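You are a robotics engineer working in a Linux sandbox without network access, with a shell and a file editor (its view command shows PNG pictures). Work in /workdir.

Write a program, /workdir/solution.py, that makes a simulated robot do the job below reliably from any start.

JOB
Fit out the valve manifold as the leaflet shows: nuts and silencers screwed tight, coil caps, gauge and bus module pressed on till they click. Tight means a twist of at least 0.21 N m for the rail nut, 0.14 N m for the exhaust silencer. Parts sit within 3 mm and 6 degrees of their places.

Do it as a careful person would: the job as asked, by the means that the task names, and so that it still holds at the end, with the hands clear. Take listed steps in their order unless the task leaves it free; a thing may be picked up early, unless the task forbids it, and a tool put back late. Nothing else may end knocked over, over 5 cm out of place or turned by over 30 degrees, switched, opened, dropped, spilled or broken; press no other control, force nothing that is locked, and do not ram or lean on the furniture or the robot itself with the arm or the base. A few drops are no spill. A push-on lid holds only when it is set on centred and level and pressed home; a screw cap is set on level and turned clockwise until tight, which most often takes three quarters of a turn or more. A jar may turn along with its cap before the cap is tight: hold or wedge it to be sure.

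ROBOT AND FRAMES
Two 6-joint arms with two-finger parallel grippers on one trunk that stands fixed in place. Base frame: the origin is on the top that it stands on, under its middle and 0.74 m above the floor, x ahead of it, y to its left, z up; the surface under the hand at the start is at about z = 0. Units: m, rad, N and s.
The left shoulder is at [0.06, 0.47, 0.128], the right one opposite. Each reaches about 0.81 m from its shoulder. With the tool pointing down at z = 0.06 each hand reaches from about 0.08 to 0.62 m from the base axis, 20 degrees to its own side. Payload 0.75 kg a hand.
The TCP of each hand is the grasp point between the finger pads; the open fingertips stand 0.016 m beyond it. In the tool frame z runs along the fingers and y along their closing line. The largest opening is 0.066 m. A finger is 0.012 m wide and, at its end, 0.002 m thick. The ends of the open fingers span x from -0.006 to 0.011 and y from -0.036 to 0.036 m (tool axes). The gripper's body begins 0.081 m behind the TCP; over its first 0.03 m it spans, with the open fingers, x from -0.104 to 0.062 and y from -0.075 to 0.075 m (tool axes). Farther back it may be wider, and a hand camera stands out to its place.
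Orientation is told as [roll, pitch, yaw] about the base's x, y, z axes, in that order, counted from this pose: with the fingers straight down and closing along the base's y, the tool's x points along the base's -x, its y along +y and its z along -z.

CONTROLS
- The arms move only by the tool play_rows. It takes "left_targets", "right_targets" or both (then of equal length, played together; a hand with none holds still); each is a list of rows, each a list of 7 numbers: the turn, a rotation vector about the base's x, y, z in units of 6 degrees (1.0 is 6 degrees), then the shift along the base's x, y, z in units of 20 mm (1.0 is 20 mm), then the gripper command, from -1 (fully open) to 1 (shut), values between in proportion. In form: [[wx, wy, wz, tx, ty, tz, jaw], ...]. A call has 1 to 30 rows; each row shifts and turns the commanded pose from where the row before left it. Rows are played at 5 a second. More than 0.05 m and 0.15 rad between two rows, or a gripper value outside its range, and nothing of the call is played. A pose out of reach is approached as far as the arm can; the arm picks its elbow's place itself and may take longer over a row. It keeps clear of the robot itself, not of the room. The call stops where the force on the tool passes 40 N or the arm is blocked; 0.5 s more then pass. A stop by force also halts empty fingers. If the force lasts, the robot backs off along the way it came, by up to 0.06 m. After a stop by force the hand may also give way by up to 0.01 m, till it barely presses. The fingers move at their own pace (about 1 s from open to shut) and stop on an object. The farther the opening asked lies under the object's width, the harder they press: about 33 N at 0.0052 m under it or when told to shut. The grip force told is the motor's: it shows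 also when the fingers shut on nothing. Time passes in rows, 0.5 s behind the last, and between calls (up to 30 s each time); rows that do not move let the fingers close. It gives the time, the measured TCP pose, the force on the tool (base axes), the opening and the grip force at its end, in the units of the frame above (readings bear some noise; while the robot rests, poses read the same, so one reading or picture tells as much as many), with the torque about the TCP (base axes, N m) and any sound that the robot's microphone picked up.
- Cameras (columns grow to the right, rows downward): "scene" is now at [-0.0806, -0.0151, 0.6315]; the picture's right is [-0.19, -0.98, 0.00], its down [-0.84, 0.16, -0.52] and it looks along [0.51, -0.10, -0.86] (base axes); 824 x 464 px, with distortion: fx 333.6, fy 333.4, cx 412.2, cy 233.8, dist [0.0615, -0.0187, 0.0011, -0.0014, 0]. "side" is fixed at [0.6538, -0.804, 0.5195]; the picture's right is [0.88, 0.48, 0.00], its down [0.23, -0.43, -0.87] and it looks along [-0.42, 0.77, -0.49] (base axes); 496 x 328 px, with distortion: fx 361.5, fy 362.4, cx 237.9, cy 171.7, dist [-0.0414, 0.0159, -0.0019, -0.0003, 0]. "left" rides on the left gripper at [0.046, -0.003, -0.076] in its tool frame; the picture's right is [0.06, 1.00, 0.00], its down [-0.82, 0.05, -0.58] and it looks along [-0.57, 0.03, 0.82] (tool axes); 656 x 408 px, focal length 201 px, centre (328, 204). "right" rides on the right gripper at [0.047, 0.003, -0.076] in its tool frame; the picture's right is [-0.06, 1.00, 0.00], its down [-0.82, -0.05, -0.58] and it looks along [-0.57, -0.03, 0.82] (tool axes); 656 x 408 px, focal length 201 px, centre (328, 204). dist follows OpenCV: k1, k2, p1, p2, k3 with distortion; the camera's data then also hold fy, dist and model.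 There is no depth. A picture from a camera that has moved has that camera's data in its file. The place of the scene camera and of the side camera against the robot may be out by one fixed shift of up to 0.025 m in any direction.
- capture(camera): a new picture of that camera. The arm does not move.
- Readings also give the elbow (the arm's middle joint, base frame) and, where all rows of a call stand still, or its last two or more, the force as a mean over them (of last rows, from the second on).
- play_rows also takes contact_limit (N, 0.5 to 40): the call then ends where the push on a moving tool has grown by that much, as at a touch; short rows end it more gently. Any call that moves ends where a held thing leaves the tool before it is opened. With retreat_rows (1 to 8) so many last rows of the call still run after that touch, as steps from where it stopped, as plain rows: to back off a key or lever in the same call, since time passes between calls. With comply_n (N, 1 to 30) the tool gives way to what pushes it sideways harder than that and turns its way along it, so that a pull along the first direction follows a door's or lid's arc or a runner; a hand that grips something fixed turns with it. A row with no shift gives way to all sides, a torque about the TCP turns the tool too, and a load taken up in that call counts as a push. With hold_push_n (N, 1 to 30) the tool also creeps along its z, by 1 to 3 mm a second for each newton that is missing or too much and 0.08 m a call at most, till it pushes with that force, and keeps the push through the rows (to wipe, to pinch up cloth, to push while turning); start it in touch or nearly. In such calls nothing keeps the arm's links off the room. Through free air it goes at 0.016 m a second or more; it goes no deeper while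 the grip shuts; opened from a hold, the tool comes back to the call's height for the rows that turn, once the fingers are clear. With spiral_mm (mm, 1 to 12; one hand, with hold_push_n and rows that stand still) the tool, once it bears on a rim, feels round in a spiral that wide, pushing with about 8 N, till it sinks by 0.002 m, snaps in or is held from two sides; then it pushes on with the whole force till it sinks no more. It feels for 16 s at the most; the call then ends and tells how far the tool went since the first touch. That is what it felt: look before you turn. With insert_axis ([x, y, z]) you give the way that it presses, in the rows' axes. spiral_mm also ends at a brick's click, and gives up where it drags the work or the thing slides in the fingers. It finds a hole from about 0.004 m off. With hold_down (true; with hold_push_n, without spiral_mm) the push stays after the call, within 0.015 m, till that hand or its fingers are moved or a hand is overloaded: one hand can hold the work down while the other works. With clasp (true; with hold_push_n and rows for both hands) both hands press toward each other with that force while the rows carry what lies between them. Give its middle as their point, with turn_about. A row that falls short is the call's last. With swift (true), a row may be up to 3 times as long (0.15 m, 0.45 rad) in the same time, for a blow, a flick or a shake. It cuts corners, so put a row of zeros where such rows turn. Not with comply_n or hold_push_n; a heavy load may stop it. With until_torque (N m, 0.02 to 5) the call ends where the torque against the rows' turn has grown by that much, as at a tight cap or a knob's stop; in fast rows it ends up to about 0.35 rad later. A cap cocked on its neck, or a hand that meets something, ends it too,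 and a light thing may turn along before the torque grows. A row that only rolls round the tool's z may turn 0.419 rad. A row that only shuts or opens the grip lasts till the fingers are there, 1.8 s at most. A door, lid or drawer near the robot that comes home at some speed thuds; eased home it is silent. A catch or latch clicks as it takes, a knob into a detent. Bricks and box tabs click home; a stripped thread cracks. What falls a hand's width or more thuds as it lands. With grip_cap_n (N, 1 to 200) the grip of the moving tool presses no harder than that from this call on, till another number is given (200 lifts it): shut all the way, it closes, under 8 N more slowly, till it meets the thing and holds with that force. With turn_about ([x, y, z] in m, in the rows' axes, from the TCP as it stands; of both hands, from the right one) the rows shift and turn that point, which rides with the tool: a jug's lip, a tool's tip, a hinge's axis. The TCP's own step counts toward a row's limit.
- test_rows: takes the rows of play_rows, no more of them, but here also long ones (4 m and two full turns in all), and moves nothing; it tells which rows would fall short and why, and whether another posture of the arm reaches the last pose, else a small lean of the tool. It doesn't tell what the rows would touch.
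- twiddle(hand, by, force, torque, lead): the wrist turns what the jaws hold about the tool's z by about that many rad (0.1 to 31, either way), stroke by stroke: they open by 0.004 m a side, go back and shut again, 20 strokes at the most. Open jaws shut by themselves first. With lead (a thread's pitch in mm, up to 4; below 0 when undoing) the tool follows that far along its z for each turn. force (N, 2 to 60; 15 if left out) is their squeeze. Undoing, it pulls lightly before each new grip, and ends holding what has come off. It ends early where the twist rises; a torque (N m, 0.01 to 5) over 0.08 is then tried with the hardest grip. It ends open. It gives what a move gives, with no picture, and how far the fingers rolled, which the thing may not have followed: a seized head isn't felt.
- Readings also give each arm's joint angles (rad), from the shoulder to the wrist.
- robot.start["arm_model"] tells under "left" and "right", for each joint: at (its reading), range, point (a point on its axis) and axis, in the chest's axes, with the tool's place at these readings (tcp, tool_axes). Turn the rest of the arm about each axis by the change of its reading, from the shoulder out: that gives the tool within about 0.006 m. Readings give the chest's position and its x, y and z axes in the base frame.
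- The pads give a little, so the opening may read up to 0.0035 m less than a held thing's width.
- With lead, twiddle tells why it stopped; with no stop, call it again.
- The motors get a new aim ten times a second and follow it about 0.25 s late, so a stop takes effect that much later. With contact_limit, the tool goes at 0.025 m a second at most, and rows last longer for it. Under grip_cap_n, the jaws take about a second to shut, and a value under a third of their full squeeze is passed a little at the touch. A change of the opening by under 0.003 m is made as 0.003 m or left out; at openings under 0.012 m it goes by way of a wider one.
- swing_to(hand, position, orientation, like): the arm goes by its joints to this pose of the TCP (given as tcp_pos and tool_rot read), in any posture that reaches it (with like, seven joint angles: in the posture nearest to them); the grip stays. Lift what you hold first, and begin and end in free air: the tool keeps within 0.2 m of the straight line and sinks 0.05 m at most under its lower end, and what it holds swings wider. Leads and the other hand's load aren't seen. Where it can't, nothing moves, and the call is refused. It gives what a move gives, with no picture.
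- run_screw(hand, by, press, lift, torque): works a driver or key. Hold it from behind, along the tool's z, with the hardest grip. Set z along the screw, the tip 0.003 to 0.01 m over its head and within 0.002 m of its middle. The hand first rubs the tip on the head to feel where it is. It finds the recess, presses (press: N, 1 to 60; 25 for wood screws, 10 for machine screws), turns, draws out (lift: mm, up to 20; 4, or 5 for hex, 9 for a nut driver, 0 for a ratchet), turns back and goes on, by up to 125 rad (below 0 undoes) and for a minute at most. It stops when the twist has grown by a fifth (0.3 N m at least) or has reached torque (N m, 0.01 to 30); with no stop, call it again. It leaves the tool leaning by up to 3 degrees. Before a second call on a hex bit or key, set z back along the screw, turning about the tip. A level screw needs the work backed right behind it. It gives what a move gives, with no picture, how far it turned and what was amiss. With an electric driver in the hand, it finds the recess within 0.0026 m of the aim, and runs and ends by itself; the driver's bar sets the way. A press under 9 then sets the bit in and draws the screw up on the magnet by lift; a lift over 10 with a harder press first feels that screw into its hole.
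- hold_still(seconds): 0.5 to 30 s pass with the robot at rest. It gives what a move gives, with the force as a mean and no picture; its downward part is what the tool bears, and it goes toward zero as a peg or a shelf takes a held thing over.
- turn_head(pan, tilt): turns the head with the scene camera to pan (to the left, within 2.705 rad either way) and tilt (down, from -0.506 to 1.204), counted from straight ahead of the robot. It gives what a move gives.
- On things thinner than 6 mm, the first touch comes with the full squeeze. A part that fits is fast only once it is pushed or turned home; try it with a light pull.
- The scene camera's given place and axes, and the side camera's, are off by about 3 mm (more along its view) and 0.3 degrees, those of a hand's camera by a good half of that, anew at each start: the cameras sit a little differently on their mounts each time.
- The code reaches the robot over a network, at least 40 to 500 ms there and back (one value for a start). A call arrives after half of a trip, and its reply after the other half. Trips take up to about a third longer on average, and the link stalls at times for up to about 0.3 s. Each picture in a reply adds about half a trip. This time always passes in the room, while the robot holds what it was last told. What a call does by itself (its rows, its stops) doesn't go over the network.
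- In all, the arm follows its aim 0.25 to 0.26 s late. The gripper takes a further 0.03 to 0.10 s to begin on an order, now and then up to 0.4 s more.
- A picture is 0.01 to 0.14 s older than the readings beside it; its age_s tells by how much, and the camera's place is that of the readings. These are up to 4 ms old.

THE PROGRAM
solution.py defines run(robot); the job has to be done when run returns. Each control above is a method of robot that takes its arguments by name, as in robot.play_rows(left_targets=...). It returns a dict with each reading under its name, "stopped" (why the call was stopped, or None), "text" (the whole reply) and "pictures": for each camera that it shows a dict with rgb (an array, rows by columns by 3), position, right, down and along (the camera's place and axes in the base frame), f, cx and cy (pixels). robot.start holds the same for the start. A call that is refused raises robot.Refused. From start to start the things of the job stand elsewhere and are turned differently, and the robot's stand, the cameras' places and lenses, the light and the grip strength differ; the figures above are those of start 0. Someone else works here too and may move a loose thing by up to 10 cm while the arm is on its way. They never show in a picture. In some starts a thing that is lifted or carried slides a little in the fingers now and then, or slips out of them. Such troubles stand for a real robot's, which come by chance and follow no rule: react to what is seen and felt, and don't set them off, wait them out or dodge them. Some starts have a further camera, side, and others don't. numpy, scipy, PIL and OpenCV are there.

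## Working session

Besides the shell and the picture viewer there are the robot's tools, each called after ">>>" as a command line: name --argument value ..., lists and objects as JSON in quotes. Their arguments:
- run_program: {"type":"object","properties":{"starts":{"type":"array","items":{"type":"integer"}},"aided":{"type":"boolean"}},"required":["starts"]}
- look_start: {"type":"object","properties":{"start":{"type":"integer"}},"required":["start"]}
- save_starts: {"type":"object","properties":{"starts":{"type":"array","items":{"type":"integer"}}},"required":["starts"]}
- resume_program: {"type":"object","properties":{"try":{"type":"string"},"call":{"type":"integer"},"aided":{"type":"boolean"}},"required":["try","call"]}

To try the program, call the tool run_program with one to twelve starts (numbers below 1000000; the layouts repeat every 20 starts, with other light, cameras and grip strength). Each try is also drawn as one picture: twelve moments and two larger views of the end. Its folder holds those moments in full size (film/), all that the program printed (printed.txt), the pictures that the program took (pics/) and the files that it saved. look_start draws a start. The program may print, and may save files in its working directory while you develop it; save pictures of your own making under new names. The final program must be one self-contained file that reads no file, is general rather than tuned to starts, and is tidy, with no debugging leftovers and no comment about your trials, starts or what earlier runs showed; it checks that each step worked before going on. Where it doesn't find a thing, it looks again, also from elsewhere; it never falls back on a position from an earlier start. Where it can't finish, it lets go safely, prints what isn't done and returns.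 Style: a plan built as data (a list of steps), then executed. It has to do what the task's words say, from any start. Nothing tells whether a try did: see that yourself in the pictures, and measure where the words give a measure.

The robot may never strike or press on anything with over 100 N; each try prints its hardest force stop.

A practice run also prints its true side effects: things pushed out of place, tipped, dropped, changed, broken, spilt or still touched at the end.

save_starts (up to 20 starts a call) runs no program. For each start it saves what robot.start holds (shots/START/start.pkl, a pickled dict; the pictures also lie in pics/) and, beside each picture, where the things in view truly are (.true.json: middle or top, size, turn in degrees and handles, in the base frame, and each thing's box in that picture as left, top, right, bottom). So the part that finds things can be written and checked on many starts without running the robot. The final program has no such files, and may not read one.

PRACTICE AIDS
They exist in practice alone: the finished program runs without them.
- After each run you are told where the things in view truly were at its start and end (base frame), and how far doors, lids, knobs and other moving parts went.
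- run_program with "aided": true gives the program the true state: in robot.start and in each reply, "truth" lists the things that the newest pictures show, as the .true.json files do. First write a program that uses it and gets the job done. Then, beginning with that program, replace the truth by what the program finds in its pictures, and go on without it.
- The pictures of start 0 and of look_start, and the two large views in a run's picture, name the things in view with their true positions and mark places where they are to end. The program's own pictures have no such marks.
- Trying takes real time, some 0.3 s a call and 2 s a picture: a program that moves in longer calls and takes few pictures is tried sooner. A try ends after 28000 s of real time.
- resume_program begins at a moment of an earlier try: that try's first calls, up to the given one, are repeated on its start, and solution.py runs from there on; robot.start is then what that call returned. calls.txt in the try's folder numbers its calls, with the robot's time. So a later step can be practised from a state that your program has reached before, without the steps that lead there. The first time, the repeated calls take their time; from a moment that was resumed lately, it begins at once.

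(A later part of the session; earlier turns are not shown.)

```bash
cd /workdir && cat src/h_grasp.py src/i_handling.py
```

```text
# -------------------------------------------------------------------------------------- grasps

@dataclass
class Grasp:
    """How an arm takes a part to a seat; hold is the part's pose in the tool frame."""
    arm: Arm
    width: float
    hold: np.ndarray
    pick: np.ndarray
    pick_opening: float
    seat: Seat
    drop_opening: float
    cost: float


def hand_gap(tool, opening, placed, floor=0.0):
    """How near the gripper comes to the table or to any of the placed shapes."""
    points = apply(tool, HAND_POINTS + HAND_SIDES * opening)
    table = (points[:, 2] - HAND_MARGINS).min() - floor
    return table if table < -2 * MM else min(gap_to(points, placed, HAND_MARGINS), table)


def slant_of(tools):
    return np.arccos(np.clip(-tools[..., 2, 2], -1, 1))


def awkwardness(arm, tools):
    """A cost for each of an array of tool poses; infinite where the arm can't work so."""
    strain, slant = arm.strain(tools), slant_of(tools)
    usable = (strain < 1) & (slant < 62 * DEG) & (np.abs(tools[..., 2, 1]) < 0.5)
    roll = backward(arm.shoulder, tools)[..., 5]
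    cost = strain ** 2 + slant + slant ** 2 + 8 * np.abs(tools[..., 2, 1]) + 0.02 * roll ** 2
    return np.where(usable, cost, np.inf)


class Planner:
    """Works out how to take one part to a seat, if need be by way of other places."""

    PITCHES = (*range(-180, 180, 15), -142, -128, -52, -38, -8, 8, 38, 52, 128, 142)
    # Beside a wall the fingers come in canted; a narrow part lines up with them as they shut.
    CANTS = np.array([0, -9, 9, -18, 18]) * DEG
    # By how many mm each finger may stand off the part, the room that it then needs, and the cost.
    PICK_SPARES = ((9, 2.0, 0), (6, 1.5, 0.4), (3.5, 1, 1.2), (2.5, -1, 6))
    DROP_SPARES = ((5, 2.0, 0), (3.5, 1, 0.2), (2.5, 0, 1))
    # A part that a more slanted hand pushes into a fit tends to swing round in the fingers.
    SAFE_SLANT = 22 * DEG
    EASY, HOPELESS = 4, 50

    def __init__(self, bench, part):
        self.bench, self.part, self.kind = bench, part, part.kind
        self.placed, self.known = bench.obstacles(but=part), {}
        self.turns = self.kind.twins(np.eye(4))
        holds = []
        for (place, axis, width, dislike), flip, pitch, depth in itertools.product(
                self.kind.grips, (0, 180), self.PITCHES, (8, 12)):
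            R = rot_z((flip + 90 * (axis != "y")) * DEG) @ DOWNWARD @ rot_y(pitch * DEG)
            canted = [pose(R @ rot_x(cant), np.array(place) * MM)
                      @ shift(z=-(depth + abs(cant) * (width / 2 + 4)) * MM)
                      for cant in self.CANTS * (width < 30)]
            holds.append((canted, width * MM, dislike + depth / 4 - 2))
        self.tools, self.widths, self.dislikes = map(np.array, zip(*holds))

    def room_to_open(self, tool, arm, width, spares, floor=0.0):
        """The widest opening for which the fingers have room, and a cost for having little."""
        key = (tool.round(4) + 0.0).tobytes(), arm, spares
            self.known[key] = None, np.inf
            shut = hand_gap(tool, width, self.placed, floor)
            for spare, least, cost in spares:
                opening = min(width + 2 * spare * MM, WIDEST)
                if shut > least * MM and hand_gap(tool, opening, self.placed, floor) > least * MM:
                    if arm.can_work_at(tool):
                        self.known[key] = opening, cost
                    break

    def roomiest(self, tools, costs, limit, *needs):
        """The cost, index and opening of the cheapest of some tool poses, counting their room."""
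        best = np.inf, None, None
        for k in np.argsort(costs):
            if costs[k] >= min(limit, best[0]):
                break
            opening, extra = self.room_to_open(tools[k], *needs)
            if costs[k] + extra < best[0]:
                best = costs[k] + extra, k, opening
        return best

    def grasp(self, start, seats, limit=HOPELESS):
        """The easiest way to take the part from a pose to one of some seats, or None."""
        tools, turns, dislikes, seats = self.tools, self.turns, self.dislikes, self.twins(seats)
        if all(seat.dial for seat in seats):
            eyes = tools[:, 0] @ self.bench.arms[0].mount
            dislikes = dislikes + 4 * (eyes[:, 2, 3] < self.kind.shape.high[2] + 0.03)
            tools, turns = np.concatenate(turns[:len(turns) // 2, None, None] @ tools), turns[:1]
        widths, dislikes = np.resize(self.widths, len(tools)), np.resize(dislikes, len(tools))
        picks = (start @ turns @ tools[:, :, None]).reshape(len(tools), -1, 4, 4)
        drops = np.array([self.bench.goal(seat) for seat in seats]) @ tools[:, :1]
        risk = np.maximum(slant_of(drops) - self.SAFE_SLANT, 0) * [seat.entry > 0 for seat in seats]
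        best, floor = None, min(apply(start, self.kind.shape.corners)[:, 2].min(), 0)
        for arm in self.bench.arms:
            travel = 0.1 * norm(picks[..., :3, :] - arm.tool[:3], axis=(-2, -1))
            pick_costs = awkwardness(arm, picks) + travel + dislikes[:, None]
            for tool in self.part.missed_from:
                pick_costs += norm((picks - tool)[..., :3, :] * [1, 1, 1, 8], axis=(-2, -1)) < 0.3
            drop_costs = 1.5 * awkwardness(arm, drops) + 12 * risk
            bounds = pick_costs.min(1) + drop_costs.min(1)
            for hold in np.argsort(bounds):
                if bounds[hold] >= limit:
                    break
                width = widths[hold]
                cost, pick, pick_opening = self.roomiest(
                    picks[hold], pick_costs[hold], limit, arm, width, self.PICK_SPARES, floor)
                extra, drop, drop_opening = self.roomiest(
                    drops[hold], drop_costs[hold], limit - cost, arm, width, self.DROP_SPARES)
                if cost + extra < limit:
                    limit = cost + extra
                    held = inverse(tools[hold, 0])
                    best = Grasp(arm, width, held, picks[hold, pick], pick_opening, seats[drop],
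                                 drop_opening, limit)
        return best

    def twins(self, seats):
        return [replace(seat, place=seat.place @ turn)
                for seat in seats for turn in (self.turns[:1] if seat.dial else self.turns)]

    @cached_property
    def free_spots(self):
        """Some clear places on the table: between the arms, and in easy reach of each."""
        level = self.bench.manifold[2, 3]
        grid = np.mgrid[0.1:0.5:0.02, -0.44:0.45:0.02, level:level + 1].reshape(3, -1).T
        probes = grid + UP * 4 * MM
        room = np.min([shape.distance(apply(inverse(T), probes)) for shape, T in self.placed], 0)
        cramped = 3 * np.maximum(0.055 - room + min(self.kind.shape.radius, 0.05), 0)
        ranges = np.array([norm((grid - arm.shoulder)[:, :2], axis=1) for arm in self.bench.arms])
        spots = []
        for cost in (ranges.max(0), *(np.abs(ranges - 0.38) + 0.2 * np.abs(grid[:, 1]))):
            cost = np.where(room > 0.04, cost + cramped, np.inf)
            for _ in range(2):
                if np.isfinite(cost.min()):
                    spots.append(grid[cost.argmin()])
                    cost[norm(grid - spots[-1], axis=1) < 0.07] = np.inf
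        return [inverse(self.bench.manifold) @ shift(*spot) for spot in spots]

    def on_table(self, rests, angles):
        """Seats on the table in which the part has room."""
        seats = [Seat("the table", self.kind, spot @ pose(rot_z(angle * DEG)) @ rest)
                 for spot in self.free_spots for rest in rests for angle in angles]
        return [seat for seat in seats
                if clearance(self.kind.shape, self.bench.goal(seat), self.placed) > 0.01]

    @cached_property
    def stands(self):
        """Seats in which the part can be set down upright; one with a stem needs a hole."""
        if not self.kind.stem:
            return self.on_table(self.kind.rests[:1], range(0, 360 // self.kind.folds, 30))
        holes = [np.r_[at, RACK_TOP] * MM for at in RACK_HOLES]
        others = [part.middle for part in self.bench.lying() if part is not self.part]
        return [Seat("the rack", self.kind, shift(*hole - UP * self.kind.stem), self.kind.stem)
                for hole in holes
                if all(norm((p - apply(self.bench.manifold, hole))[:2]) > 0.04 for p in others)]

    @cached_property
    def beds(self):
        """Seats in which the part can be laid down in other ways."""
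        return self.on_table(self.kind.rests[1:], range(0, 360, 45))

    def by_way_of(self, stops, seats, limit=HOPELESS):
        """The first grasp of the easiest way to some seats that leads over one of some stops."""
        best = None
        for stop in stops if seats else ():
            first = self.grasp(self.part.pose, [stop], limit)
            second = first and self.grasp(self.bench.goal(stop), seats, limit - first.cost)
            if second:
                limit = first.cost + second.cost
                best = replace(first, cost=limit)
        return best

    def first_move(self, seat):
        """The grasp with which to begin taking the part to a seat, or None.

        If a dial can't easily be turned right on the way, it is turned once it stands in its seat.
        """
        direct = self.grasp(self.part.pose, [seat])
        easy = self.EASY / 2 if seat.dial else self.EASY
        if direct and (direct.cost < easy or self.bench.sits(seat, self.part.pose)):
            return direct
        if seat.dial:
            return self.first_move(replace(seat, name=f"{seat.name} at all", dial=False))
        limit = direct.cost - 1 - 3 * self.part.moves if direct else self.HOPELESS
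        return (self.by_way_of(self.stands, [seat], limit)
                or direct
                or self.by_way_of(self.beds, [seat] + self.stands[::2])
                or self.by_way_of(self.beds[::3], self.beds[::7]))

    def spare_seat(self, arm):
        """A seat in which an arm can leave the part as it now holds it, and the opening there."""
        for seats in map(self.twins, (self.stands, self.beds)):
            tools = np.array([self.bench.goal(seat) @ inverse(arm.hold) for seat in seats])
            costs = awkwardness(arm, tools) if seats else []
            for k in np.argsort(costs)[:np.isfinite(costs).sum()]:
                width = arm.opening + 2 * MM
                opening, _ = self.room_to_open(tools[k], arm, width, self.DROP_SPARES)
                if opening:
                    return seats[k], opening
        raise Trouble(f"there is nowhere to leave the {self.kind.name}")


# ------------------------------------------------------------------------------------ handling

class Handler:
    """Moves the arms about the bench: to look, to pick parts up and to bring them somewhere."""

    HEADROOM, BERTH = 0.108, 0.012
    # Calibration views of the manifold: (mm along it, distance, roll, tilt out, tilt aside).
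    VIEWS = ((80, 0.24, -55, 5, 0), (70, 0.19, -140, 10, 0), (90, 0.19, -40, 0, 20),
             (50, 0.19, 40, 25, 0), (80, 0.19, 125, 10, -15))

    def __init__(self, robot):
        self.robot = robot
        self.arms = [Arm(robot, name) for name in SHOULDERS]
        self.bench = None

    def get_bearings(self):
        """Finds the manifold, calibrates both arms against it and surveys the table."""
        for arm in self.arms:
            arm.follow(arm.route(arm.tool, self.parking(arm), 0.2))
        data = capture(self.robot, "scene")
        manifold = find_manifold(Picture(data))
        if manifold is None:
            raise Trouble("the manifold is not in sight")
        self.bench = bench = Bench(self.arms, manifold, find_leaflet(Picture(data), manifold))
        for arm in self.arms:
            arm.elbow_room = 0.17 + manifold[1, 3] * np.sign(arm.shoulder[1])
            self.tour(arm, self.VIEWS)
        picture = bench.overview(capture(self.robot, "scene"))
        bench.leaflet = inverse(bench.manifold) @ find_leaflet(picture, bench.manifold)
        bench.survey(picture)

    def tour(self, arm, views):
        """Pictures of the manifold from several sides; each improves the arm's calibration."""
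        side, pictures = np.sign(arm.shoulder[1]), []
        for along, distance, roll, *tilt in views:
            target = apply(self.bench.manifold, [-side * along * MM, 0, DECK * MM])
            T = arm.viewpoint(target, distance, side * roll * DEG, np.array(tilt) * DEG)
            self.travel(arm, arm.eased(raised(T, max(0.125 - T[2, 3], 0))))
            arm.set_jaw(WIDEST)
            pictures.append(self.bench.look(arm))
        self.park(arm)
        return pictures

    @staticmethod
    def parking(arm):
        return pose(DOWNWARD, arm.shoulder * [1, 0.95, 0] + [0.3, 0, 0.25])

    def park(self, arm):
        if norm(arm.tool[:3, 3] - self.parking(arm)[:3, 3]) > 0.05:
            self.travel(arm, self.parking(arm))

    def make_room(self, arm):
        for other in self.arms:
            if other is not arm and not other.load:
                self.park(other)

    def stand_clear(self):
        for arm in self.arms if self.bench else ():
            self.park(arm)

    def in_the_way_of(self, arm):
        """What an arm has to keep clear of; the other arm makes room unless it holds something."""
        placed = self.bench.obstacles()
        for other in self.arms:
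            if other is not arm and other.load:
                placed += other.body() + [(HAND_ROOM, other.tool),
                                          (other.load.kind.shape, other.tool @ other.hold)]
        return placed

    def travel(self, arm, goal):
        """Takes a hand, with its load, over everything on the table to a pose."""
        if norm(goal - self.parking(arm)) > 0:
            self.make_room(arm)
        start, placed = arm.tool, self.in_the_way_of(arm)
        load = apply(arm.hold, arm.load.kind.shape.points) if arm.load else HAND_POINTS[:6]
        height = self.HEADROOM + max(-(load @ T[2, :3]).min() for T in (start, goal))

        def gap(T):
            return min(hand_gap(T, arm.jaw, placed), gap_to(apply(T, load), placed))

        ends = [(T[:3, 3], min(gap(T) - 2 * MM, self.BERTH)) for T in (start, goal)]

        def lack(path):
            """How much room is lacking along a path; less is needed near a cramped end."""
            return max(min(self.BERTH, *(room + norm(T[:3, 3] - end) / 12 for end, room in ends))
                       - gap(T) for T in path)

        ways = [arm.route(start, goal, height + extra, inset)
                for extra in (0, 0.08) for inset in (0, 0.12)]
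        if norm(twist_between(start, goal) / np.repeat([1.0, 0.05], 3)) < 1:
            ways.insert(0, arm.sweep(start, goal))
        clear = (way for way in ways if lack(way) < 0 and arm.passes(way))
        way = next(clear, None) or min(ways, key=lambda way: lack(way) - 0.01 * arm.passes(way))
        way is ways[0] or log('  detour', [w is way for w in ways].index(True), np.array([lack(w) for w in ways]) / MM)  # DEV
        if not arm.follow(way):
            arm.relax()
            raise Trouble(f"the {arm.name} arm was stopped on its way")

    def view(self, target, distance=0.17):
        """A picture of a point from the free hand that gets there more easily, or None."""
        def effort(option):
            arm, T, tilt = option
            return arm.strain(T) + abs(tilt) / 30 + 0.1 * norm(T - arm.tool)

        options = [(arm, arm.viewpoint(target, distance, roll * DEG, (tilt * DEG, 0)), tilt)
                   for arm in self.arms if not arm.load for roll in range(-120, 121, 60)
                   for tilt in range(-30, 61, 15)]
        for arm, T, _ in sorted(options, key=effort):
            if (arm.strain(T) < 1 and hand_gap(T, WIDEST, self.in_the_way_of(arm)) > 0.025
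                    and arm.can_work_at(T)):
                self.travel(arm, T)
                arm.set_jaw(WIDEST)
                return self.bench.look(arm)
        return None

    def survey_near(self, target, distance=0.17):
        picture = self.view(target, distance)
        if picture:
            self.bench.survey(picture, within=1.5 * distance)

    def survey_all(self, camera):
        self.stand_clear()
        self.bench.survey(self.bench.overview(capture(self.robot, camera)))

    def survey_deck(self):
        """Looks whether the rail has come to lie along the manifold."""
        pictures = [picture for arm in self.arms for picture in self.tour(arm, self.VIEWS[::4])]
        T = find_rail_on(self.bench.manifold, pictures, self.bench.placed())
        if T is not None:
            self.bench.parts.append(Part(RAIL, T, self.bench.CLOSE))
            log('  found on deck', T[:3, 3] / MM, 'lean %.0f' % (lean(T) / DEG), truth_near(RAIL.name, T[:3, 3]))  # DEV

    def surveys(self, kind):
        """Surveys one place after another, the likeliest first, and pauses after each."""
        bench = self.bench
        last = bench.manifold[:3, 3]
        if kind is RAIL and kind in bench.upset:
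            yield self.survey_deck()
        for part in [part for part in bench.ruled_out if part.kind is kind][-1:]:
            last = part.middle * [1, 1, 0]
            yield self.survey_near(last, 0.23)
        for camera in sorted({"scene", "side"} & set(self.robot.start["pictures"])):
            yield self.survey_all(camera)
        for part in bench.loose():
            if part.kind.colour in lookalikes(kind.colour) and part.seen_from > bench.CLOSE:
                yield self.survey_near(part.middle)
        grid = np.mgrid[-0.48:0.49:0.16, -0.18:0.19:0.18, 0:1].reshape(3, -1).T
        for target in sorted(apply(bench.manifold, grid), key=lambda point: norm(point - last)):
            yield self.survey_near(target, 0.23)

    def search(self, kind):
        """Looks about till all parts of a kind are known; those that turn up are seen from near."""
        bench, known = self.bench, list(self.bench.parts)
        for _ in self.surveys(kind) if bench.missing(kind) else ():
            for part in bench.loose(kind):
                if part not in known and part.seen_from > bench.CLOSE:
                    self.survey_near(part.middle)
            if not bench.missing(kind):
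                return

    def choose(self, seat):
        """The loose part that is best taken to a seat, and the first grasp of it."""
        bench = self.bench
        self.search(seat.kind)

        def effort(planner):
            grasp, middle = planner.grasp(planner.part.pose, [seat]), planner.part.middle
            on_deck = gap_to(middle[None], bench.placed()[:1]) < 0.03 and middle[2] > DECK * MM
            return not on_deck, grasp.cost if grasp else np.inf

        planners = [Planner(bench, part) for part in bench.loose(seat.kind)]
        for planner in sorted(planners, key=effort):
            grasp = planner.first_move(seat)
            if grasp:
                log('  choose', grasp.arm.name, 'cost %.1f' % grasp.cost, grasp.seat.name, planner.part.pose[:3, 3] / MM, 'slant %.0f' % (180 - lean(grasp.pick) / DEG))  # DEV
                return planner.part, grasp
        for part in bench.loose(seat.kind):
            bench.forget(part)
        raise Trouble(f"no {seat.kind.name} was found that can be gripped")

    def approach(self, part, grasp):
        """Brings a hand over a part and has a close look; gives the grasp as it then has to be."""
        bench, name = self.bench, part.kind.name
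        for looks in range(5):
            arm = grasp.arm
            over = arm.hover(grasp.pick)
            miss = twist_between(arm.tool, over)
            if looks and norm(miss[3:]) < 0.015 and norm(miss[:3]) < 0.3:
                return grasp
            self.travel(arm, over)
            arm.set_jaw(max(grasp.pick_opening, 0.05))
            part.seen_from = 1.0
            bench.survey(bench.look(arm), within=0.22)
            if part in bench.parts and part.seen_from > bench.CLOSE:
                self.survey_near(part.middle)
            if part not in bench.parts:
                raise Trouble(f"the {name} is not where it was")
            grasp = Planner(bench, part).grasp(part.pose, [grasp.seat])
            if grasp is None:
                raise Trouble(f"the {name} can't be gripped as planned")
        raise Trouble(f"the {name} can't be made out")

    def pick(self, part, grasp):
        """Picks a part up; gives the grasp that was used."""
        grasp = self.approach(part, grasp)
        arm, over = grasp.arm, grasp.arm.tool
        arm.set_jaw(grasp.pick_opening)
        arm.settle(raised(grasp.pick, min(0.026, over[2, 3] - grasp.pick[2, 3])), 1.5 * MM)
        if not arm.settle(grasp.pick, 0.9 * MM):
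            arm.settle(grasp.pick, 1.6 * MM, tries=2)
        log('  pick miss', twist_between(grasp.pick, arm.tool)[3:] / MM, 'cost %.1f' % grasp.cost)  # DEV
        miss = apply(inverse(arm.tool), part.middle) - apply(grasp.hold, part.kind.shape.middle)
        if norm((arm.tool - grasp.pick)[:3, 3]) < 4 * MM:
            arm.set_jaw(0)
            if abs(arm.opening + 1.5 * MM - grasp.width) < 5 * MM:
                arm.load, arm.hold = part, shift(*miss * [1, 0, 1]) @ grasp.hold
                return grasp
            arm.set_jaw(grasp.pick_opening)
        arm.move(over)
        part.missed_from += (grasp.pick,)
        self.bench.upset.add(part.kind)
        if part.kind is RAIL:
            self.bench.forget(part)
        raise Trouble(f"the fingers missed the {part.kind.name}")

    def level_rail(self, arm):
        """Lifts the rail's lower end, since the rail jams on a stud if it goes up aslant."""
        low, high = sorted(apply(arm.tool @ arm.hold, RAIL_ENDS), key=lambda end: end[2])
        if high[2] - low[2] > 8 * MM:
            turn = rot_between(unit(low - high), unit((low - high) * [1, 1, 0]))
            arm.move(nudge(np.r_[rotvec(turn), 0, 0, 0], high) @ arm.tool, 4 * MM)

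    def sight_rail(self, arm):
        """Has the other hand look at an end of the rail, which the holding hand sees badly."""
        T = arm.tool @ arm.hold
        end = max(RAIL_ENDS, key=lambda end: norm(apply(T, end) - arm.shoulder))
        picture = self.view(apply(T, 1.2 * end)) or self.view(apply(T, 1.5 * end))
        if picture:
            freedom = np.kron(np.eye(2), T[:3, :3]) @ leeway((0.3, 0.3, 0.2), (5, 0.3, 0.7))
            others = self.bench.placed() + arm.body()
            fits = [refine(picture, RAIL.shape, T @ shift(x * MM), others, freedom)
                    for x in range(-20, 21, 4)]
            score, seen = max(fits, key=lambda fit: fit[0])
            log('  sight', np.array([f[0] for f in fits]) * 100, off(seen, T), truth_near(RAIL.name, T[:3, 3]), seen[:3, 3] / MM)  # DEV
            keep(picture, self.bench, arm)  # DEV
            if score > 0.6:
                arm.hold = inverse(arm.tool) @ seen
        self.make_room(arm)

    def lower(self, arm, seat):
        """Brings the load over a seat and lowers it till it rests on something."""
        bench, shape = self.bench, seat.kind.shape
        foot = shape.corners[shape.corners[:, 2] < MM]

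        def at(height):
            return raised(bench.goal(seat), height) @ inverse(arm.hold)

        def look():
            picture = bench.look(arm)
            if seat.dial:
                log('  needle', off(by_needle(picture, arm.tool @ arm.hold), arm.tool @ arm.hold))  # DEV
                arm.hold = inverse(arm.tool) @ by_needle(picture, arm.tool @ arm.hold)
            blocked = hand_gap(at(0), arm.opening, bench.obstacles()) < -3 * MM
            if blocked or arm.strain(at(seat.entry)) > 1.5:
                raise Trouble(f"the {seat.kind.name} has shifted too far in the fingers")

        def miss():
            return apply(arm.tool @ arm.hold, foot) - apply(bench.goal(seat), foot)

        if seat.kind is RAIL:
            self.level_rail(arm)
        self.travel(arm, arm.eased(at(seat.entry + 18 * MM)))
        for height in (12, 7):
            look()
            self.travel(arm, at(seat.entry + height * MM))
        look()
        if seat.kind is RAIL and seat.entry:
            self.sight_rail(arm)
        for height in np.geomspace(4, 1.2, 6 if seat.entry else 1):
            arm.move(at(seat.entry + height * MM))
            if norm(miss()[:, :2], axis=1).max() < 0.4 * MM + shape.radius / 400:
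                break
        log('  hover', off(arm.tool @ arm.hold, bench.goal(seat)), 'slant %.0f' % (180 - lean(arm.tool) / DEG))  # DEV
        count = 2 + int((seat.entry - seat.rest) / (3 * MM))
        for height in np.linspace(seat.entry - MM, seat.rest - 2 * MM, count):
            moved = arm.move(at(height), free=False)
            log('   down', off(arm.tool @ arm.hold, bench.goal(seat)), 'to %.1f' % (height / MM))  # DEV
            if not moved or miss()[:, 2].mean() > height + 3 * MM:
                break

    def is_in(self, arm, seat):
        """Looks whether the load has gone into a seat."""
        self.bench.look(arm, touching=True)
        log('  lowered', seat.kind.name, self.bench.sits(seat, arm.tool @ arm.hold), off(arm.tool @ arm.hold, self.bench.goal(seat)), truth_near(seat.kind.name, arm.tool[:3, 3]))  # DEV
        return self.bench.sits(seat, arm.tool @ arm.hold)

    def insert(self, arm, seat):
        """Puts the load into a seat, feeling round for the way in if it catches on the rim."""
        clicks = arm.clicks
        for width in (0, 3, 4, 0, 6, 8):
            self.lower(arm, seat)
            if not seat.entry or arm.clicks > clicks or self.is_in(arm, seat):
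                return
            if width:
                arm.play([arm.row()] * 2, hold_push_n=6, spiral_mm=width, insert_axis=[0, 0, -1])
                if arm.clicks > clicks or self.is_in(arm, seat):
                    return
            arm.relax()
        raise Trouble(f"the {seat.kind.name} does not go into {seat.name}")

    def withdraw(self, arm, opening):
        """Opens the fingers and lifts them clear."""
        arm.load = None
        arm.relax()
        arm.set_jaw(opening)
        near = raised(arm.tool, 0.02)
        arm.follow(straight(arm.tool, near, 0.01) + straight(near, arm.eased(raised(near, 0.025))))

    def let_go(self, arm, opening):
        """Leaves the load where it is and looks how it has come to rest."""
        part, part.pose = arm.load, arm.tool @ arm.hold
        part.moves += 1
        self.withdraw(arm, opening)
        picture = self.bench.look(arm)
        if not self.bench.locate(picture, part):
            self.bench.upset.add(part.kind)
            self.bench.check(picture, part)

    def recover(self):
        """Frees both hands after some trouble."""
        for arm in self.arms:
            if arm.dropped:
                arm.dropped.pose = arm.tool @ arm.hold
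                self.bench.forget(arm.dropped)
                self.bench.upset.add(arm.dropped.kind)
                arm.dropped = None
                arm.relax()
                arm.move(arm.eased(raised(arm.tool, 0.04)))
            elif arm.load:
                seat, opening = Planner(self.bench, arm.load).spare_seat(arm)
                self.insert(arm, seat)
                self.let_go(arm, opening)
```

```bash
cd /workdir && diff -r bak/src030 src; cat src/j_fitting.py src/k_plan.py
```

```text
diff -r bak/src030/b_solids.py src/b_solids.py
61,65c61,67
< def block(x, y, z, colour, cut=0.0, **options):
<     """A box over the ranges x, y and z; cut takes off its upright corners."""
<     outline = {(a + da * dx, b + db * dy) for a, da in zip(x, (cut, -cut))
<                for b, db in zip(y, (cut, -cut)) for dx, dy in ((1, 0), (0, 1))}
<     return Solid([(*xy, h) for xy in sorted(outline) for h in z], colour, **options)
---
> def block(x, y, z, colour, cut=0.0, bevel=0.0, **options):
>     """A box over the ranges x, y and z; cut takes off its upright edges, bevel the upper ones."""
>     corners = {(a + da * (dx + inset), b + db * (dy + inset), h)
>                for a, da in zip(x, (1, -1)) for b, db in zip(y, (1, -1))
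>                for dx, dy in ((cut, 0), (0, cut))
>                for h, inset in ((z[0], 0), (z[1] - bevel, 0), (z[1], bevel))}
>     return Solid(sorted(corners), colour, **options)
91a94
>         self.points = np.r_[self.edges[::5, 0], self.corners[::3]]
diff -r bak/src030/c_shapes.py src/c_shapes.py
175c175
<            ROUND, [((0, 0, 11.5), "any", 28, 0)], ((0, 90), (0, 180)))
---
>            ROUND, [((0, 0, 11.5), "any", 28, 0), ((0, 0, 7), "any", 28, 2)], ((0, 90), (0, 180)))
188c188,189
<                   2, [((0, 0, 20), "y", 41, 0), ((0, 0, 20), "x", 54, 0.4)], ANY_FACE[::2])
---
>                   2, [((0, 0, 20), "y", 41, 0), ((0, 0, 20), "x", 54, 0.4)],
>                   (*ANY_FACE[::2], (149.5, 0)))
191,192c192,194
<                    drum(9.5, (10, 19.8), "brass", sides=12, tracked=0),
<                    drum(20.5, (19.8, 37), "black"), drum(18.55, (37, 37.5), "white")),
---
>                    drum(9.5, (10, 19.4), "brass", sides=12, tracked=0),
>                    drum(20.55, (19.4, 37.3), "black", top=20.15),
>                    drum(18.57, (37.3, 37.4), "white")),
196,197c198,199
<            Shape(block(both(9), both(9), (0, 24.6), "black"),
<                  drum(2.9, (24.6, 25.1), "yellow", sides=12)),
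---
>            Shape(block(both(9.05), both(9.05), (0, 25.3), "black", cut=1, bevel=1.7),
>                  drum(3.2, (25.3, 25.6), "yellow", sides=12)),
diff -r bak/src030/f_search.py src/f_search.py
96a97,103
> def buried(shape, T, others):
>     """Whether a shape at T would lie deep inside something else."""
>     core = apply(T, (shape.edges[::5, 0] + shape.middle) / 2)
>     return any(np.mean(other.distance(apply(inverse(place), core)) < 0) > 0.3
>                for other, place in others)
> 
> 
104a112
>     score *= not buried(shape, sighting.pose, others)
132c140
<     return gap_to(apply(T, np.r_[shape.edges[::5, 0], shape.corners[::3]]), others, enough=0.02)
---
>     return gap_to(apply(T, shape.points), others, enough=0.02)
diff -r bak/src030/g_bench.py src/g_bench.py
146,147c146,149
<         def colours(T):
<             return best_turn(picture, [(shape, T)] + others, NO_TURN, 4)[0]
---
>         def swung(angle):
>             slid = [tool @ nudge(np.r_[0, angle, 0, x * MM, 0, z * MM], UP * 0.01) @ arm.hold
>                     for x in range(-8, 9, 4) for z in range(-8, 9, 4)]
>             return max(slid, key=lambda T: best_turn(picture, [(shape, T)] + others, NO_TURN, 6)[0])
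150c152,154
<             return sighting.support ** 2 * sighting.extent * (1.35 if sighting is expected else 1)
---
>             moved = norm(apply(sighting.pose - tool @ arm.hold, shape.points), axis=1).mean()
>             bonus = 1 + (sighting is expected) * (0.6 if touching else 0.1)
>             return bonus * sighting.support ** 2 / (1 + (moved / 0.016) ** 2)
154,157c158,159
<             slid = [tool @ nudge(np.r_[0, a * DEG, 0, x * MM, 0, z * MM], UP * 0.01) @ arm.hold
<                     for a in range(-24, 25, 12) for x in range(-8, 9, 4) for z in range(-8, 9, 4)]
<             rivals = sorted(slid, key=colours)[-4:] + [tool @ arm.hold]
<             best = max(expected, *map(fit, rivals), key=merit)
---
>             rivals = [tool @ arm.hold] + [swung(angle * DEG) for angle in range(-36, 37, 12)]
>             best = max(expected, *(fit(fit(T).pose) for T in rivals), key=merit)
diff -r bak/src030/h_grasp.py src/h_grasp.py
24a25,28
> def slant_of(tools):
>     return np.arccos(np.clip(-tools[..., 2, 2], -1, 1))
> 
> 
27c31
<     strain, slant = arm.strain(tools), np.arccos(np.clip(-tools[..., 2, 2], -1, 1))
---
>     strain, slant = arm.strain(tools), slant_of(tools)
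37,38c41,42
<     PITCHES = (*range(-180, 180, 15), -52, -38, -8, 8, 38, 52)
<     # Beside a wall the fingers come in canted; the part lines up with them as they shut.
---
>     PITCHES = (*range(-180, 180, 15), -142, -128, -52, -38, -8, 8, 38, 52, 128, 142)
>     # Beside a wall the fingers come in canted; a narrow part lines up with them as they shut.
42a47,48
>     # A part that a more slanted hand pushes into a fit tends to swing round in the fingers.
>     SAFE_SLANT = 22 * DEG
54c60,61
<                       @ shift(z=-(depth + abs(cant) * (width / 2 + 4)) * MM) for cant in self.CANTS]
---
>                       @ shift(z=-(depth + abs(cant) * (width / 2 + 4)) * MM)
>                       for cant in self.CANTS * (width < 30)]
92a100
>         risk = np.maximum(slant_of(drops) - self.SAFE_SLANT, 0) * [seat.entry > 0 for seat in seats]
99c107
<             drop_costs = 1.5 * awkwardness(arm, drops)
---
>             drop_costs = 1.5 * awkwardness(arm, drops) + 12 * risk
diff -r bak/src030/i_handling.py src/i_handling.py
8c8
<     HEADROOM = 0.108
---
>     HEADROOM, BERTH = 0.108, 0.012
77c77
<         load = apply(arm.hold, arm.load.kind.shape.corners) if arm.load else HAND_POINTS[:6]
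---
>         load = apply(arm.hold, arm.load.kind.shape.points) if arm.load else HAND_POINTS[:6]
80,82c80,88
<         def gap(path):
<             return min(min(hand_gap(T, arm.jaw, placed), gap_to(apply(T, load), placed))
<                        for T in path)
---
>         def gap(T):
>             return min(hand_gap(T, arm.jaw, placed), gap_to(apply(T, load), placed))
> 
>         ends = [(T[:3, 3], min(gap(T) - 2 * MM, self.BERTH)) for T in (start, goal)]
> 
>         def lack(path):
>             """How much room is lacking along a path; less is needed near a cramped end."""
>             return max(min(self.BERTH, *(room + norm(T[:3, 3] - end) / 12 for end, room in ends))
>                        - gap(T) for T in path)
84d89
<         wanted = min(12 * MM, gap([start, goal]) - 2 * MM)
89,90c94,97
<         clear = (way for way in ways if gap(way) > wanted and arm.passes(way))
<         if not arm.follow(next(clear, None) or max(ways, key=gap)):
---
>         clear = (way for way in ways if lack(way) < 0 and arm.passes(way))
>         way = next(clear, None) or min(ways, key=lambda way: lack(way) - 0.01 * arm.passes(way))
>         way is ways[0] or log('  detour', [w is way for w in ways].index(True), np.array([lack(w) for w in ways]) / MM)  # DEV
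>         if not arm.follow(way):
207,208c214,215
<         miss = apply(inverse(arm.tool), grasp.pick[:3, 3])
<         if norm(miss) < 4 * MM:
---
>         miss = apply(inverse(arm.tool), part.middle) - apply(grasp.hold, part.kind.shape.middle)
>         if norm((arm.tool - grasp.pick)[:3, 3]) < 4 * MM:
320a328
>             self.bench.upset.add(part.kind)
diff -r bak/src030/j_fitting.py src/j_fitting.py
39c39,42
<         """Looks whether an earlier try has left a part in a seat after all."""
---
>         """Looks whether an earlier try has left a part in a seat after all.
> 
>         One with a dial counts as loose till it has clicked, since it may have to be turned.
>         """
45,47c48,49
<         if picture and bench.locate(picture, part, leeway(1, 1)) and bench.sits(seat, part.pose):
<             self.confirm(seat, part)
<         else:
---
>         seen = picture and bench.locate(picture, part, leeway(1, 1))
>         if not (seen and bench.sits(seat, part.pose)):
48a51,52
>         elif not seat.dial or self.clicked(seat):
>             self.confirm(seat, part)
61c65
<             if arrived:
---
>             if grasp.seat.name.startswith(seat.name):
200c204
<             if picture and not bench.locate(picture, part, leeway(1.5, 2)):
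---
>             if picture and not bench.locate(picture, part, leeway(0.6, 1.2)):
diff -r bak/src030/k_plan.py src/k_plan.py
19c19
<                  *(seat_for(CAP, f"coil {k + 1}", (x, y + 15), 29, 8, 1)
---
>                  *(seat_for(CAP, f"coil {k + 1}", (x, y + 15), 30, 8.7, 1.7)


# ------------------------------------------------------------------------------------- fitting

@dataclass
class Thread:
    """A thread's pitch, the twist that makes it tight, and how high its part may then stand."""
    pitch: float
    tight: float
    proud: float


class Fitter(Handler):
    """Carries out the steps of the plan; each raises Trouble unless it is seen or felt to work."""

    PUSHES = (6, 12, 17, 22, 26, 30)
    STROKE = 4.7
    WRIST_FRICTION = 0.08
    THREADS = {NUT: Thread(1.25 * MM, 0.21, 3 * MM), SILENCER: Thread(1.0 * MM, 0.14, 1.5 * MM)}

    def __init__(self, robot):
        super().__init__(robot)
        self.fitted, self.clicks_before, self.tried = {}, {}, set()

    @property
    def clicks(self):
        return sum(arm.clicks for arm in self.arms)

    def confirm(self, seat, part):
        """Notes that a part sits in a seat, if it does."""
        part.fitted = part in self.bench.parts and self.bench.sits(seat, part.pose)
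        self.fitted[seat] = part
        log('  confirm', seat.name, part.fitted, off(part.pose, self.bench.goal(seat)))  # DEV
        if not part.fitted:
            del self.fitted[seat]
            raise Trouble(f"the {seat.kind.name} does not sit right on {seat.name}")

    def look_into(self, seat):
        """Looks whether an earlier try has left a part in a seat after all.

        One with a dial counts as loose till it has clicked, since it may have to be turned.
        """
        bench, known = self.bench, self.bench.parts
        part = Part(seat.kind, raised(bench.goal(seat), seat.rest), bench.CLOSE)
        picture = self.view(part.middle)
        bench.parts = [other for other in known if other.kind is not seat.kind
                       or norm(other.middle - part.middle) > 0.02] + [part]
        seen = picture and bench.locate(picture, part, leeway(1, 1))
        if not (seen and bench.sits(seat, part.pose)):
            bench.parts = known
        elif not seat.dial or self.clicked(seat):
            self.confirm(seat, part)
        self.tried.remove(seat)

    def set_on(self, seat):
        """Fetches a part and puts it in its seat, with a push if it is one that clicks."""
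        if seat in self.tried:
            self.look_into(seat)
        for _ in range(6):
            if seat in self.fitted:
                return
            part, grasp = self.choose(seat)
            grasp = self.pick(part, grasp)
            arm, arrived = grasp.arm, grasp.seat.name == seat.name
            if grasp.seat.name.startswith(seat.name):
                self.tried.add(seat)
            clicks = self.clicks
            self.insert(arm, grasp.seat)
            arrived |= seat.dial and self.clicks > clicks
            if arrived and seat in self.clicks_before and self.push(arm, seat):
                part.pose = self.bench.goal(grasp.seat)
                self.withdraw(arm, grasp.drop_opening)
            else:
                self.let_go(arm, grasp.drop_opening)
            if arrived:
                self.confirm(seat, part)
        raise Trouble(f"the {seat.kind.name} can't be turned the right way")

    def clicked(self, seat):
        return self.clicks > self.clicks_before[seat]

    def push(self, arm, seat):
        """Pushes down, harder and harder; tells whether the part in a seat clicks."""
        T = raised(arm.tool, -1.5 * MM)
        for force in self.PUSHES:
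            if self.clicked(seat) or not arm.follow([T], free=False, push=force):
                break
            log('   pushed', force)  # DEV
        return self.clicked(seat)

    def upright_over(self, seat, height):
        """The arm that best reaches a seat from straight above, and its tool's pose there."""
        T = raised(self.bench.goal(seat), height) @ pose(rot_z(90 * DEG) @ DOWNWARD)
        return min(self.arms, key=lambda arm: norm(T[:3, 3] - arm.shoulder)), T

    def press_on(self, seat):
        """Puts a part on and presses it till it clicks, if need be with the shut fingertips."""
        self.clicks_before.setdefault(seat, self.clicks)
        if seat not in self.fitted:
            self.set_on(seat)
        if self.clicked(seat):
            return
        top = 1 - cast([(seat.kind.shape, np.eye(4))], UP, -UP[None])[0][0] + FINGERTIP
        arm, T = self.upright_over(seat, top)
        T = arm.eased(T, FINGERTIP)
        self.travel(arm, arm.eased(raised(T, 0.03)))
        arm.set_jaw(0)
        self.bench.look(arm)
        for height in (12, 7, 4):
            arm.move(raised(T, height * MM))
        arm.move(raised(T, -MM), free=False)
        self.push(arm, seat)
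        self.withdraw(arm, 0)
        if not self.clicked(seat):
            self.inspect(seat)
            raise Trouble(f"the {seat.kind.name} does not click")

    def height_on(self, seat, arm):
        """Looks how far a screwed part still is from the end of its thread."""
        part = self.fitted[seat]
        if not self.bench.locate(self.bench.look(arm), part, leeway(0, (0.2, 0.2, 2))):
            self.withdraw(arm, arm.jaw)
            self.inspect(seat)
            raise Trouble(f"the {seat.kind.name} can't be made out")
        return part.pose[2, 3] - self.bench.goal(seat)[2, 3]

    def strokes(self, seat):
        """Grips a screwed part for one stroke after another; yields arm, opening and height."""
        (*_, level), _, width, _ = seat.kind.grips[0]
        part, opening = self.fitted[seat], (width + 10) * MM
        height = part.pose[2, 3] - self.bench.goal(seat)[2, 3]
        part.pose = raised(self.bench.goal(seat), height)
        arm, _ = self.upright_over(seat, 0)

        def gripping():
            T = self.upright_over(seat, height + (level + 8) * MM)[1]
            return T @ pose(rot_z(-self.STROKE / 2 - arm.joints_for(T)[5]))

        self.travel(arm, arm.eased(raised(gripping(), 0.035)))
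        arm.set_jaw(opening)
        height = self.height_on(seat, arm)
        arm.settle(raised(gripping(), 0.026), 1.5 * MM)
        arm.move(raised(gripping(), 2 * MM), 0.01)
        for _ in range(16):
            height = self.height_on(seat, arm)
            arm.settle(gripping(), 0.6 * MM)
            log('  grip', 'height %.2f' % (height / MM), off(arm.tool, gripping()))  # DEV
            arm.set_jaw(0)
            starting = height > seat.rest - MM
            arm.follow([raised(arm.tool, -0.5 * MM)], free=False, push=3 if starting else 0)
            yield arm, opening, height
            arm.relax()
            arm.set_jaw(opening)
            arm.roll(-self.STROKE / 2 - arm.joints[5])
        self.withdraw(arm, opening)
        raise Trouble(f"the {seat.kind.name} does not get tight")

    def run_down(self, seat):
        """Screws a nut down to just short of the rail, which it would lever up if it bore alone.

        The turns made tell the way left more finely than the picture, which only bounds it.
        """
        part, lead = self.fitted[seat], self.THREADS[seat.kind].pitch / (2 * np.pi)
        for arm, opening, height in self.strokes(seat):
            reckoned = seat.rest - 1.3 * MM - lead * part.turned
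            turn = min(np.clip(reckoned, height - 2.3 * MM, height - MM) / lead, self.STROKE)
            part.turned += turn
            bears = turn < 0.5 or not arm.roll(turn, until_torque=0.15) and height < 2 * MM
            if bears or turn < self.STROKE:
                self.withdraw(arm, opening)
                return

    def tighten(self, seat):
        """Screws a part down till it has twice withstood the twist that makes it tight."""
        thread, stiff = self.THREADS[seat.kind], 0
        for arm, opening, height in self.strokes(seat):
            if not stiff:
                turn, step = (self.STROKE, 0.4) if height > 1.4 * thread.pitch else (3.5, 0.12)
                if arm.roll(turn, step, until_torque=0.15):
                    continue
            stiff = stiff + 1 if self.withstands(arm, thread.tight) else 0
            if stiff >= 2 and height < thread.proud:
                self.withdraw(arm, opening)
                return

    def withstands(self, arm, torque):
        """Turns on little by little; tells whether the twist gets over a torque and stays there."""
        twists = [0, 0]
        for _ in range(8):
            arm.roll(0.07)
            twists.append(arm.twist - self.WRIST_FRICTION)
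            if np.mean(twists[-3:]) > torque:
                return True
        return False

    def inspect(self, *seats):
        """Looks whether the parts still sit in their seats."""
        bench, picture = self.bench, None
        for seat in sorted(seats, key=lambda seat: seat.place[0, 3]):
            part = self.fitted[seat]
            if (picture is None or norm(part.middle - picture.pose[:3, 3]) > 0.2
                    or exposure(picture, seat.kind.shape, part.pose, bench.placed(but=part)) < 0.7):
                picture = self.view(part.middle)
            if picture and not bench.locate(picture, part, leeway(0.6, 1.2)):
                bench.check(picture, part)
            self.confirm(seat, part)


# ------------------------------------------------------------------------------------ the plan

def seat_for(kind, name, at, level, entry, rest=0):
    place = shift(*np.r_[at, DECK + level] * MM)
    return Seat(name, kind, place, entry * MM, rest * MM, dial=kind is GAUGE)


LINE_UP = (BLUE_VALVE, GREEN_VALVE, BLUE_VALVE, PLATE, GREEN_VALVE, BLUE_VALVE)
STATION_SEATS = [seat_for(kind, f"station {k + 1}", STATIONS[k], 0, 7)
                 for k, kind in enumerate(LINE_UP)]
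RAIL_SEAT = seat_for(RAIL, "the studs", np.mean(STUDS, axis=0), 34, 24)
NUT_SEATS = [seat_for(NUT, f"stud {k + 1}", at, 46, 12, 8.3) for k, at in enumerate(STUDS)]
SILENCER_SEATS = [seat_for(SILENCER, f"exhaust {k + 1}", at, -9, 9, 3.7)
                  for k, at in enumerate(PORTS[1:])]
PRESSED_SEATS = [seat_for(BUS_MODULE, "the connector", np.add(CONNECTOR, (-0.5, -0.2)), 0, 10, 5),
                 seat_for(GAUGE, "the gauge port", PORTS[0], -8, 8.5, 1),
                 *(seat_for(CAP, f"coil {k + 1}", (x, y + 15), 30, 8.7, 1.7)
                   for k, (x, y) in enumerate(STATIONS) if LINE_UP[k] is not PLATE)]

# Each step is an action followed by the seats that it concerns.
PLAN = [
    (Fitter.get_bearings,),
    *((Fitter.set_on, seat) for seat in STATION_SEATS),
    (Fitter.inspect, *STATION_SEATS),
    (Fitter.set_on, RAIL_SEAT),
    (Fitter.set_on, NUT_SEATS[0]),
    (Fitter.run_down, NUT_SEATS[0]),
    (Fitter.set_on, NUT_SEATS[1]),
    (Fitter.tighten, NUT_SEATS[1]),
    (Fitter.tighten, NUT_SEATS[0]),
    *((action, seat) for seat in SILENCER_SEATS for action in (Fitter.set_on, Fitter.tighten)),
    *((Fitter.press_on, seat) for seat in PRESSED_SEATS),
]
TRIES = 10


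def describe(step):
    action, *seats = step
    return " ".join([action.__name__.replace("_", " "),
                     ", ".join(f"{seat.kind.name} ({seat.name})" for seat in seats)]).strip()


def attempt(fitter, action, *seats):
    """Frees the hands if need be and carries out an action; tells whether it worked."""
    log('=====', describe((action, *seats)))  # DEV
    try:
        fitter.recover()
        action(fitter, *seats)
        return True
    except (Trouble, fitter.robot.Refused) as trouble:
        print(f"{describe((action, *seats[:1]))}: {trouble}")
        log('TROUBLE', trouble)  # DEV
        return False


def run(robot):
    robot = Spy(robot)  # DEV
    fitter, done, tries = Fitter(robot), [], Counter()
    while len(done) < len(PLAN):
        step = next(step for step in PLAN if step not in done)
        tries[step] += 1
        if tries[step] > TRIES:
            break
        if attempt(fitter, *step):
            done.append(step)
        done = [step for step in done if all(seat in fitter.fitted for seat in step[1:])]
    any(attempt(fitter, Fitter.stand_clear) for _ in range(3))
    undone = [describe(step) for step in PLAN if step not in done]
    undone = undone[:2]  # DEV
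    print("Not done: " + "; ".join(undone) if undone else "The manifold is fitted out.")
```

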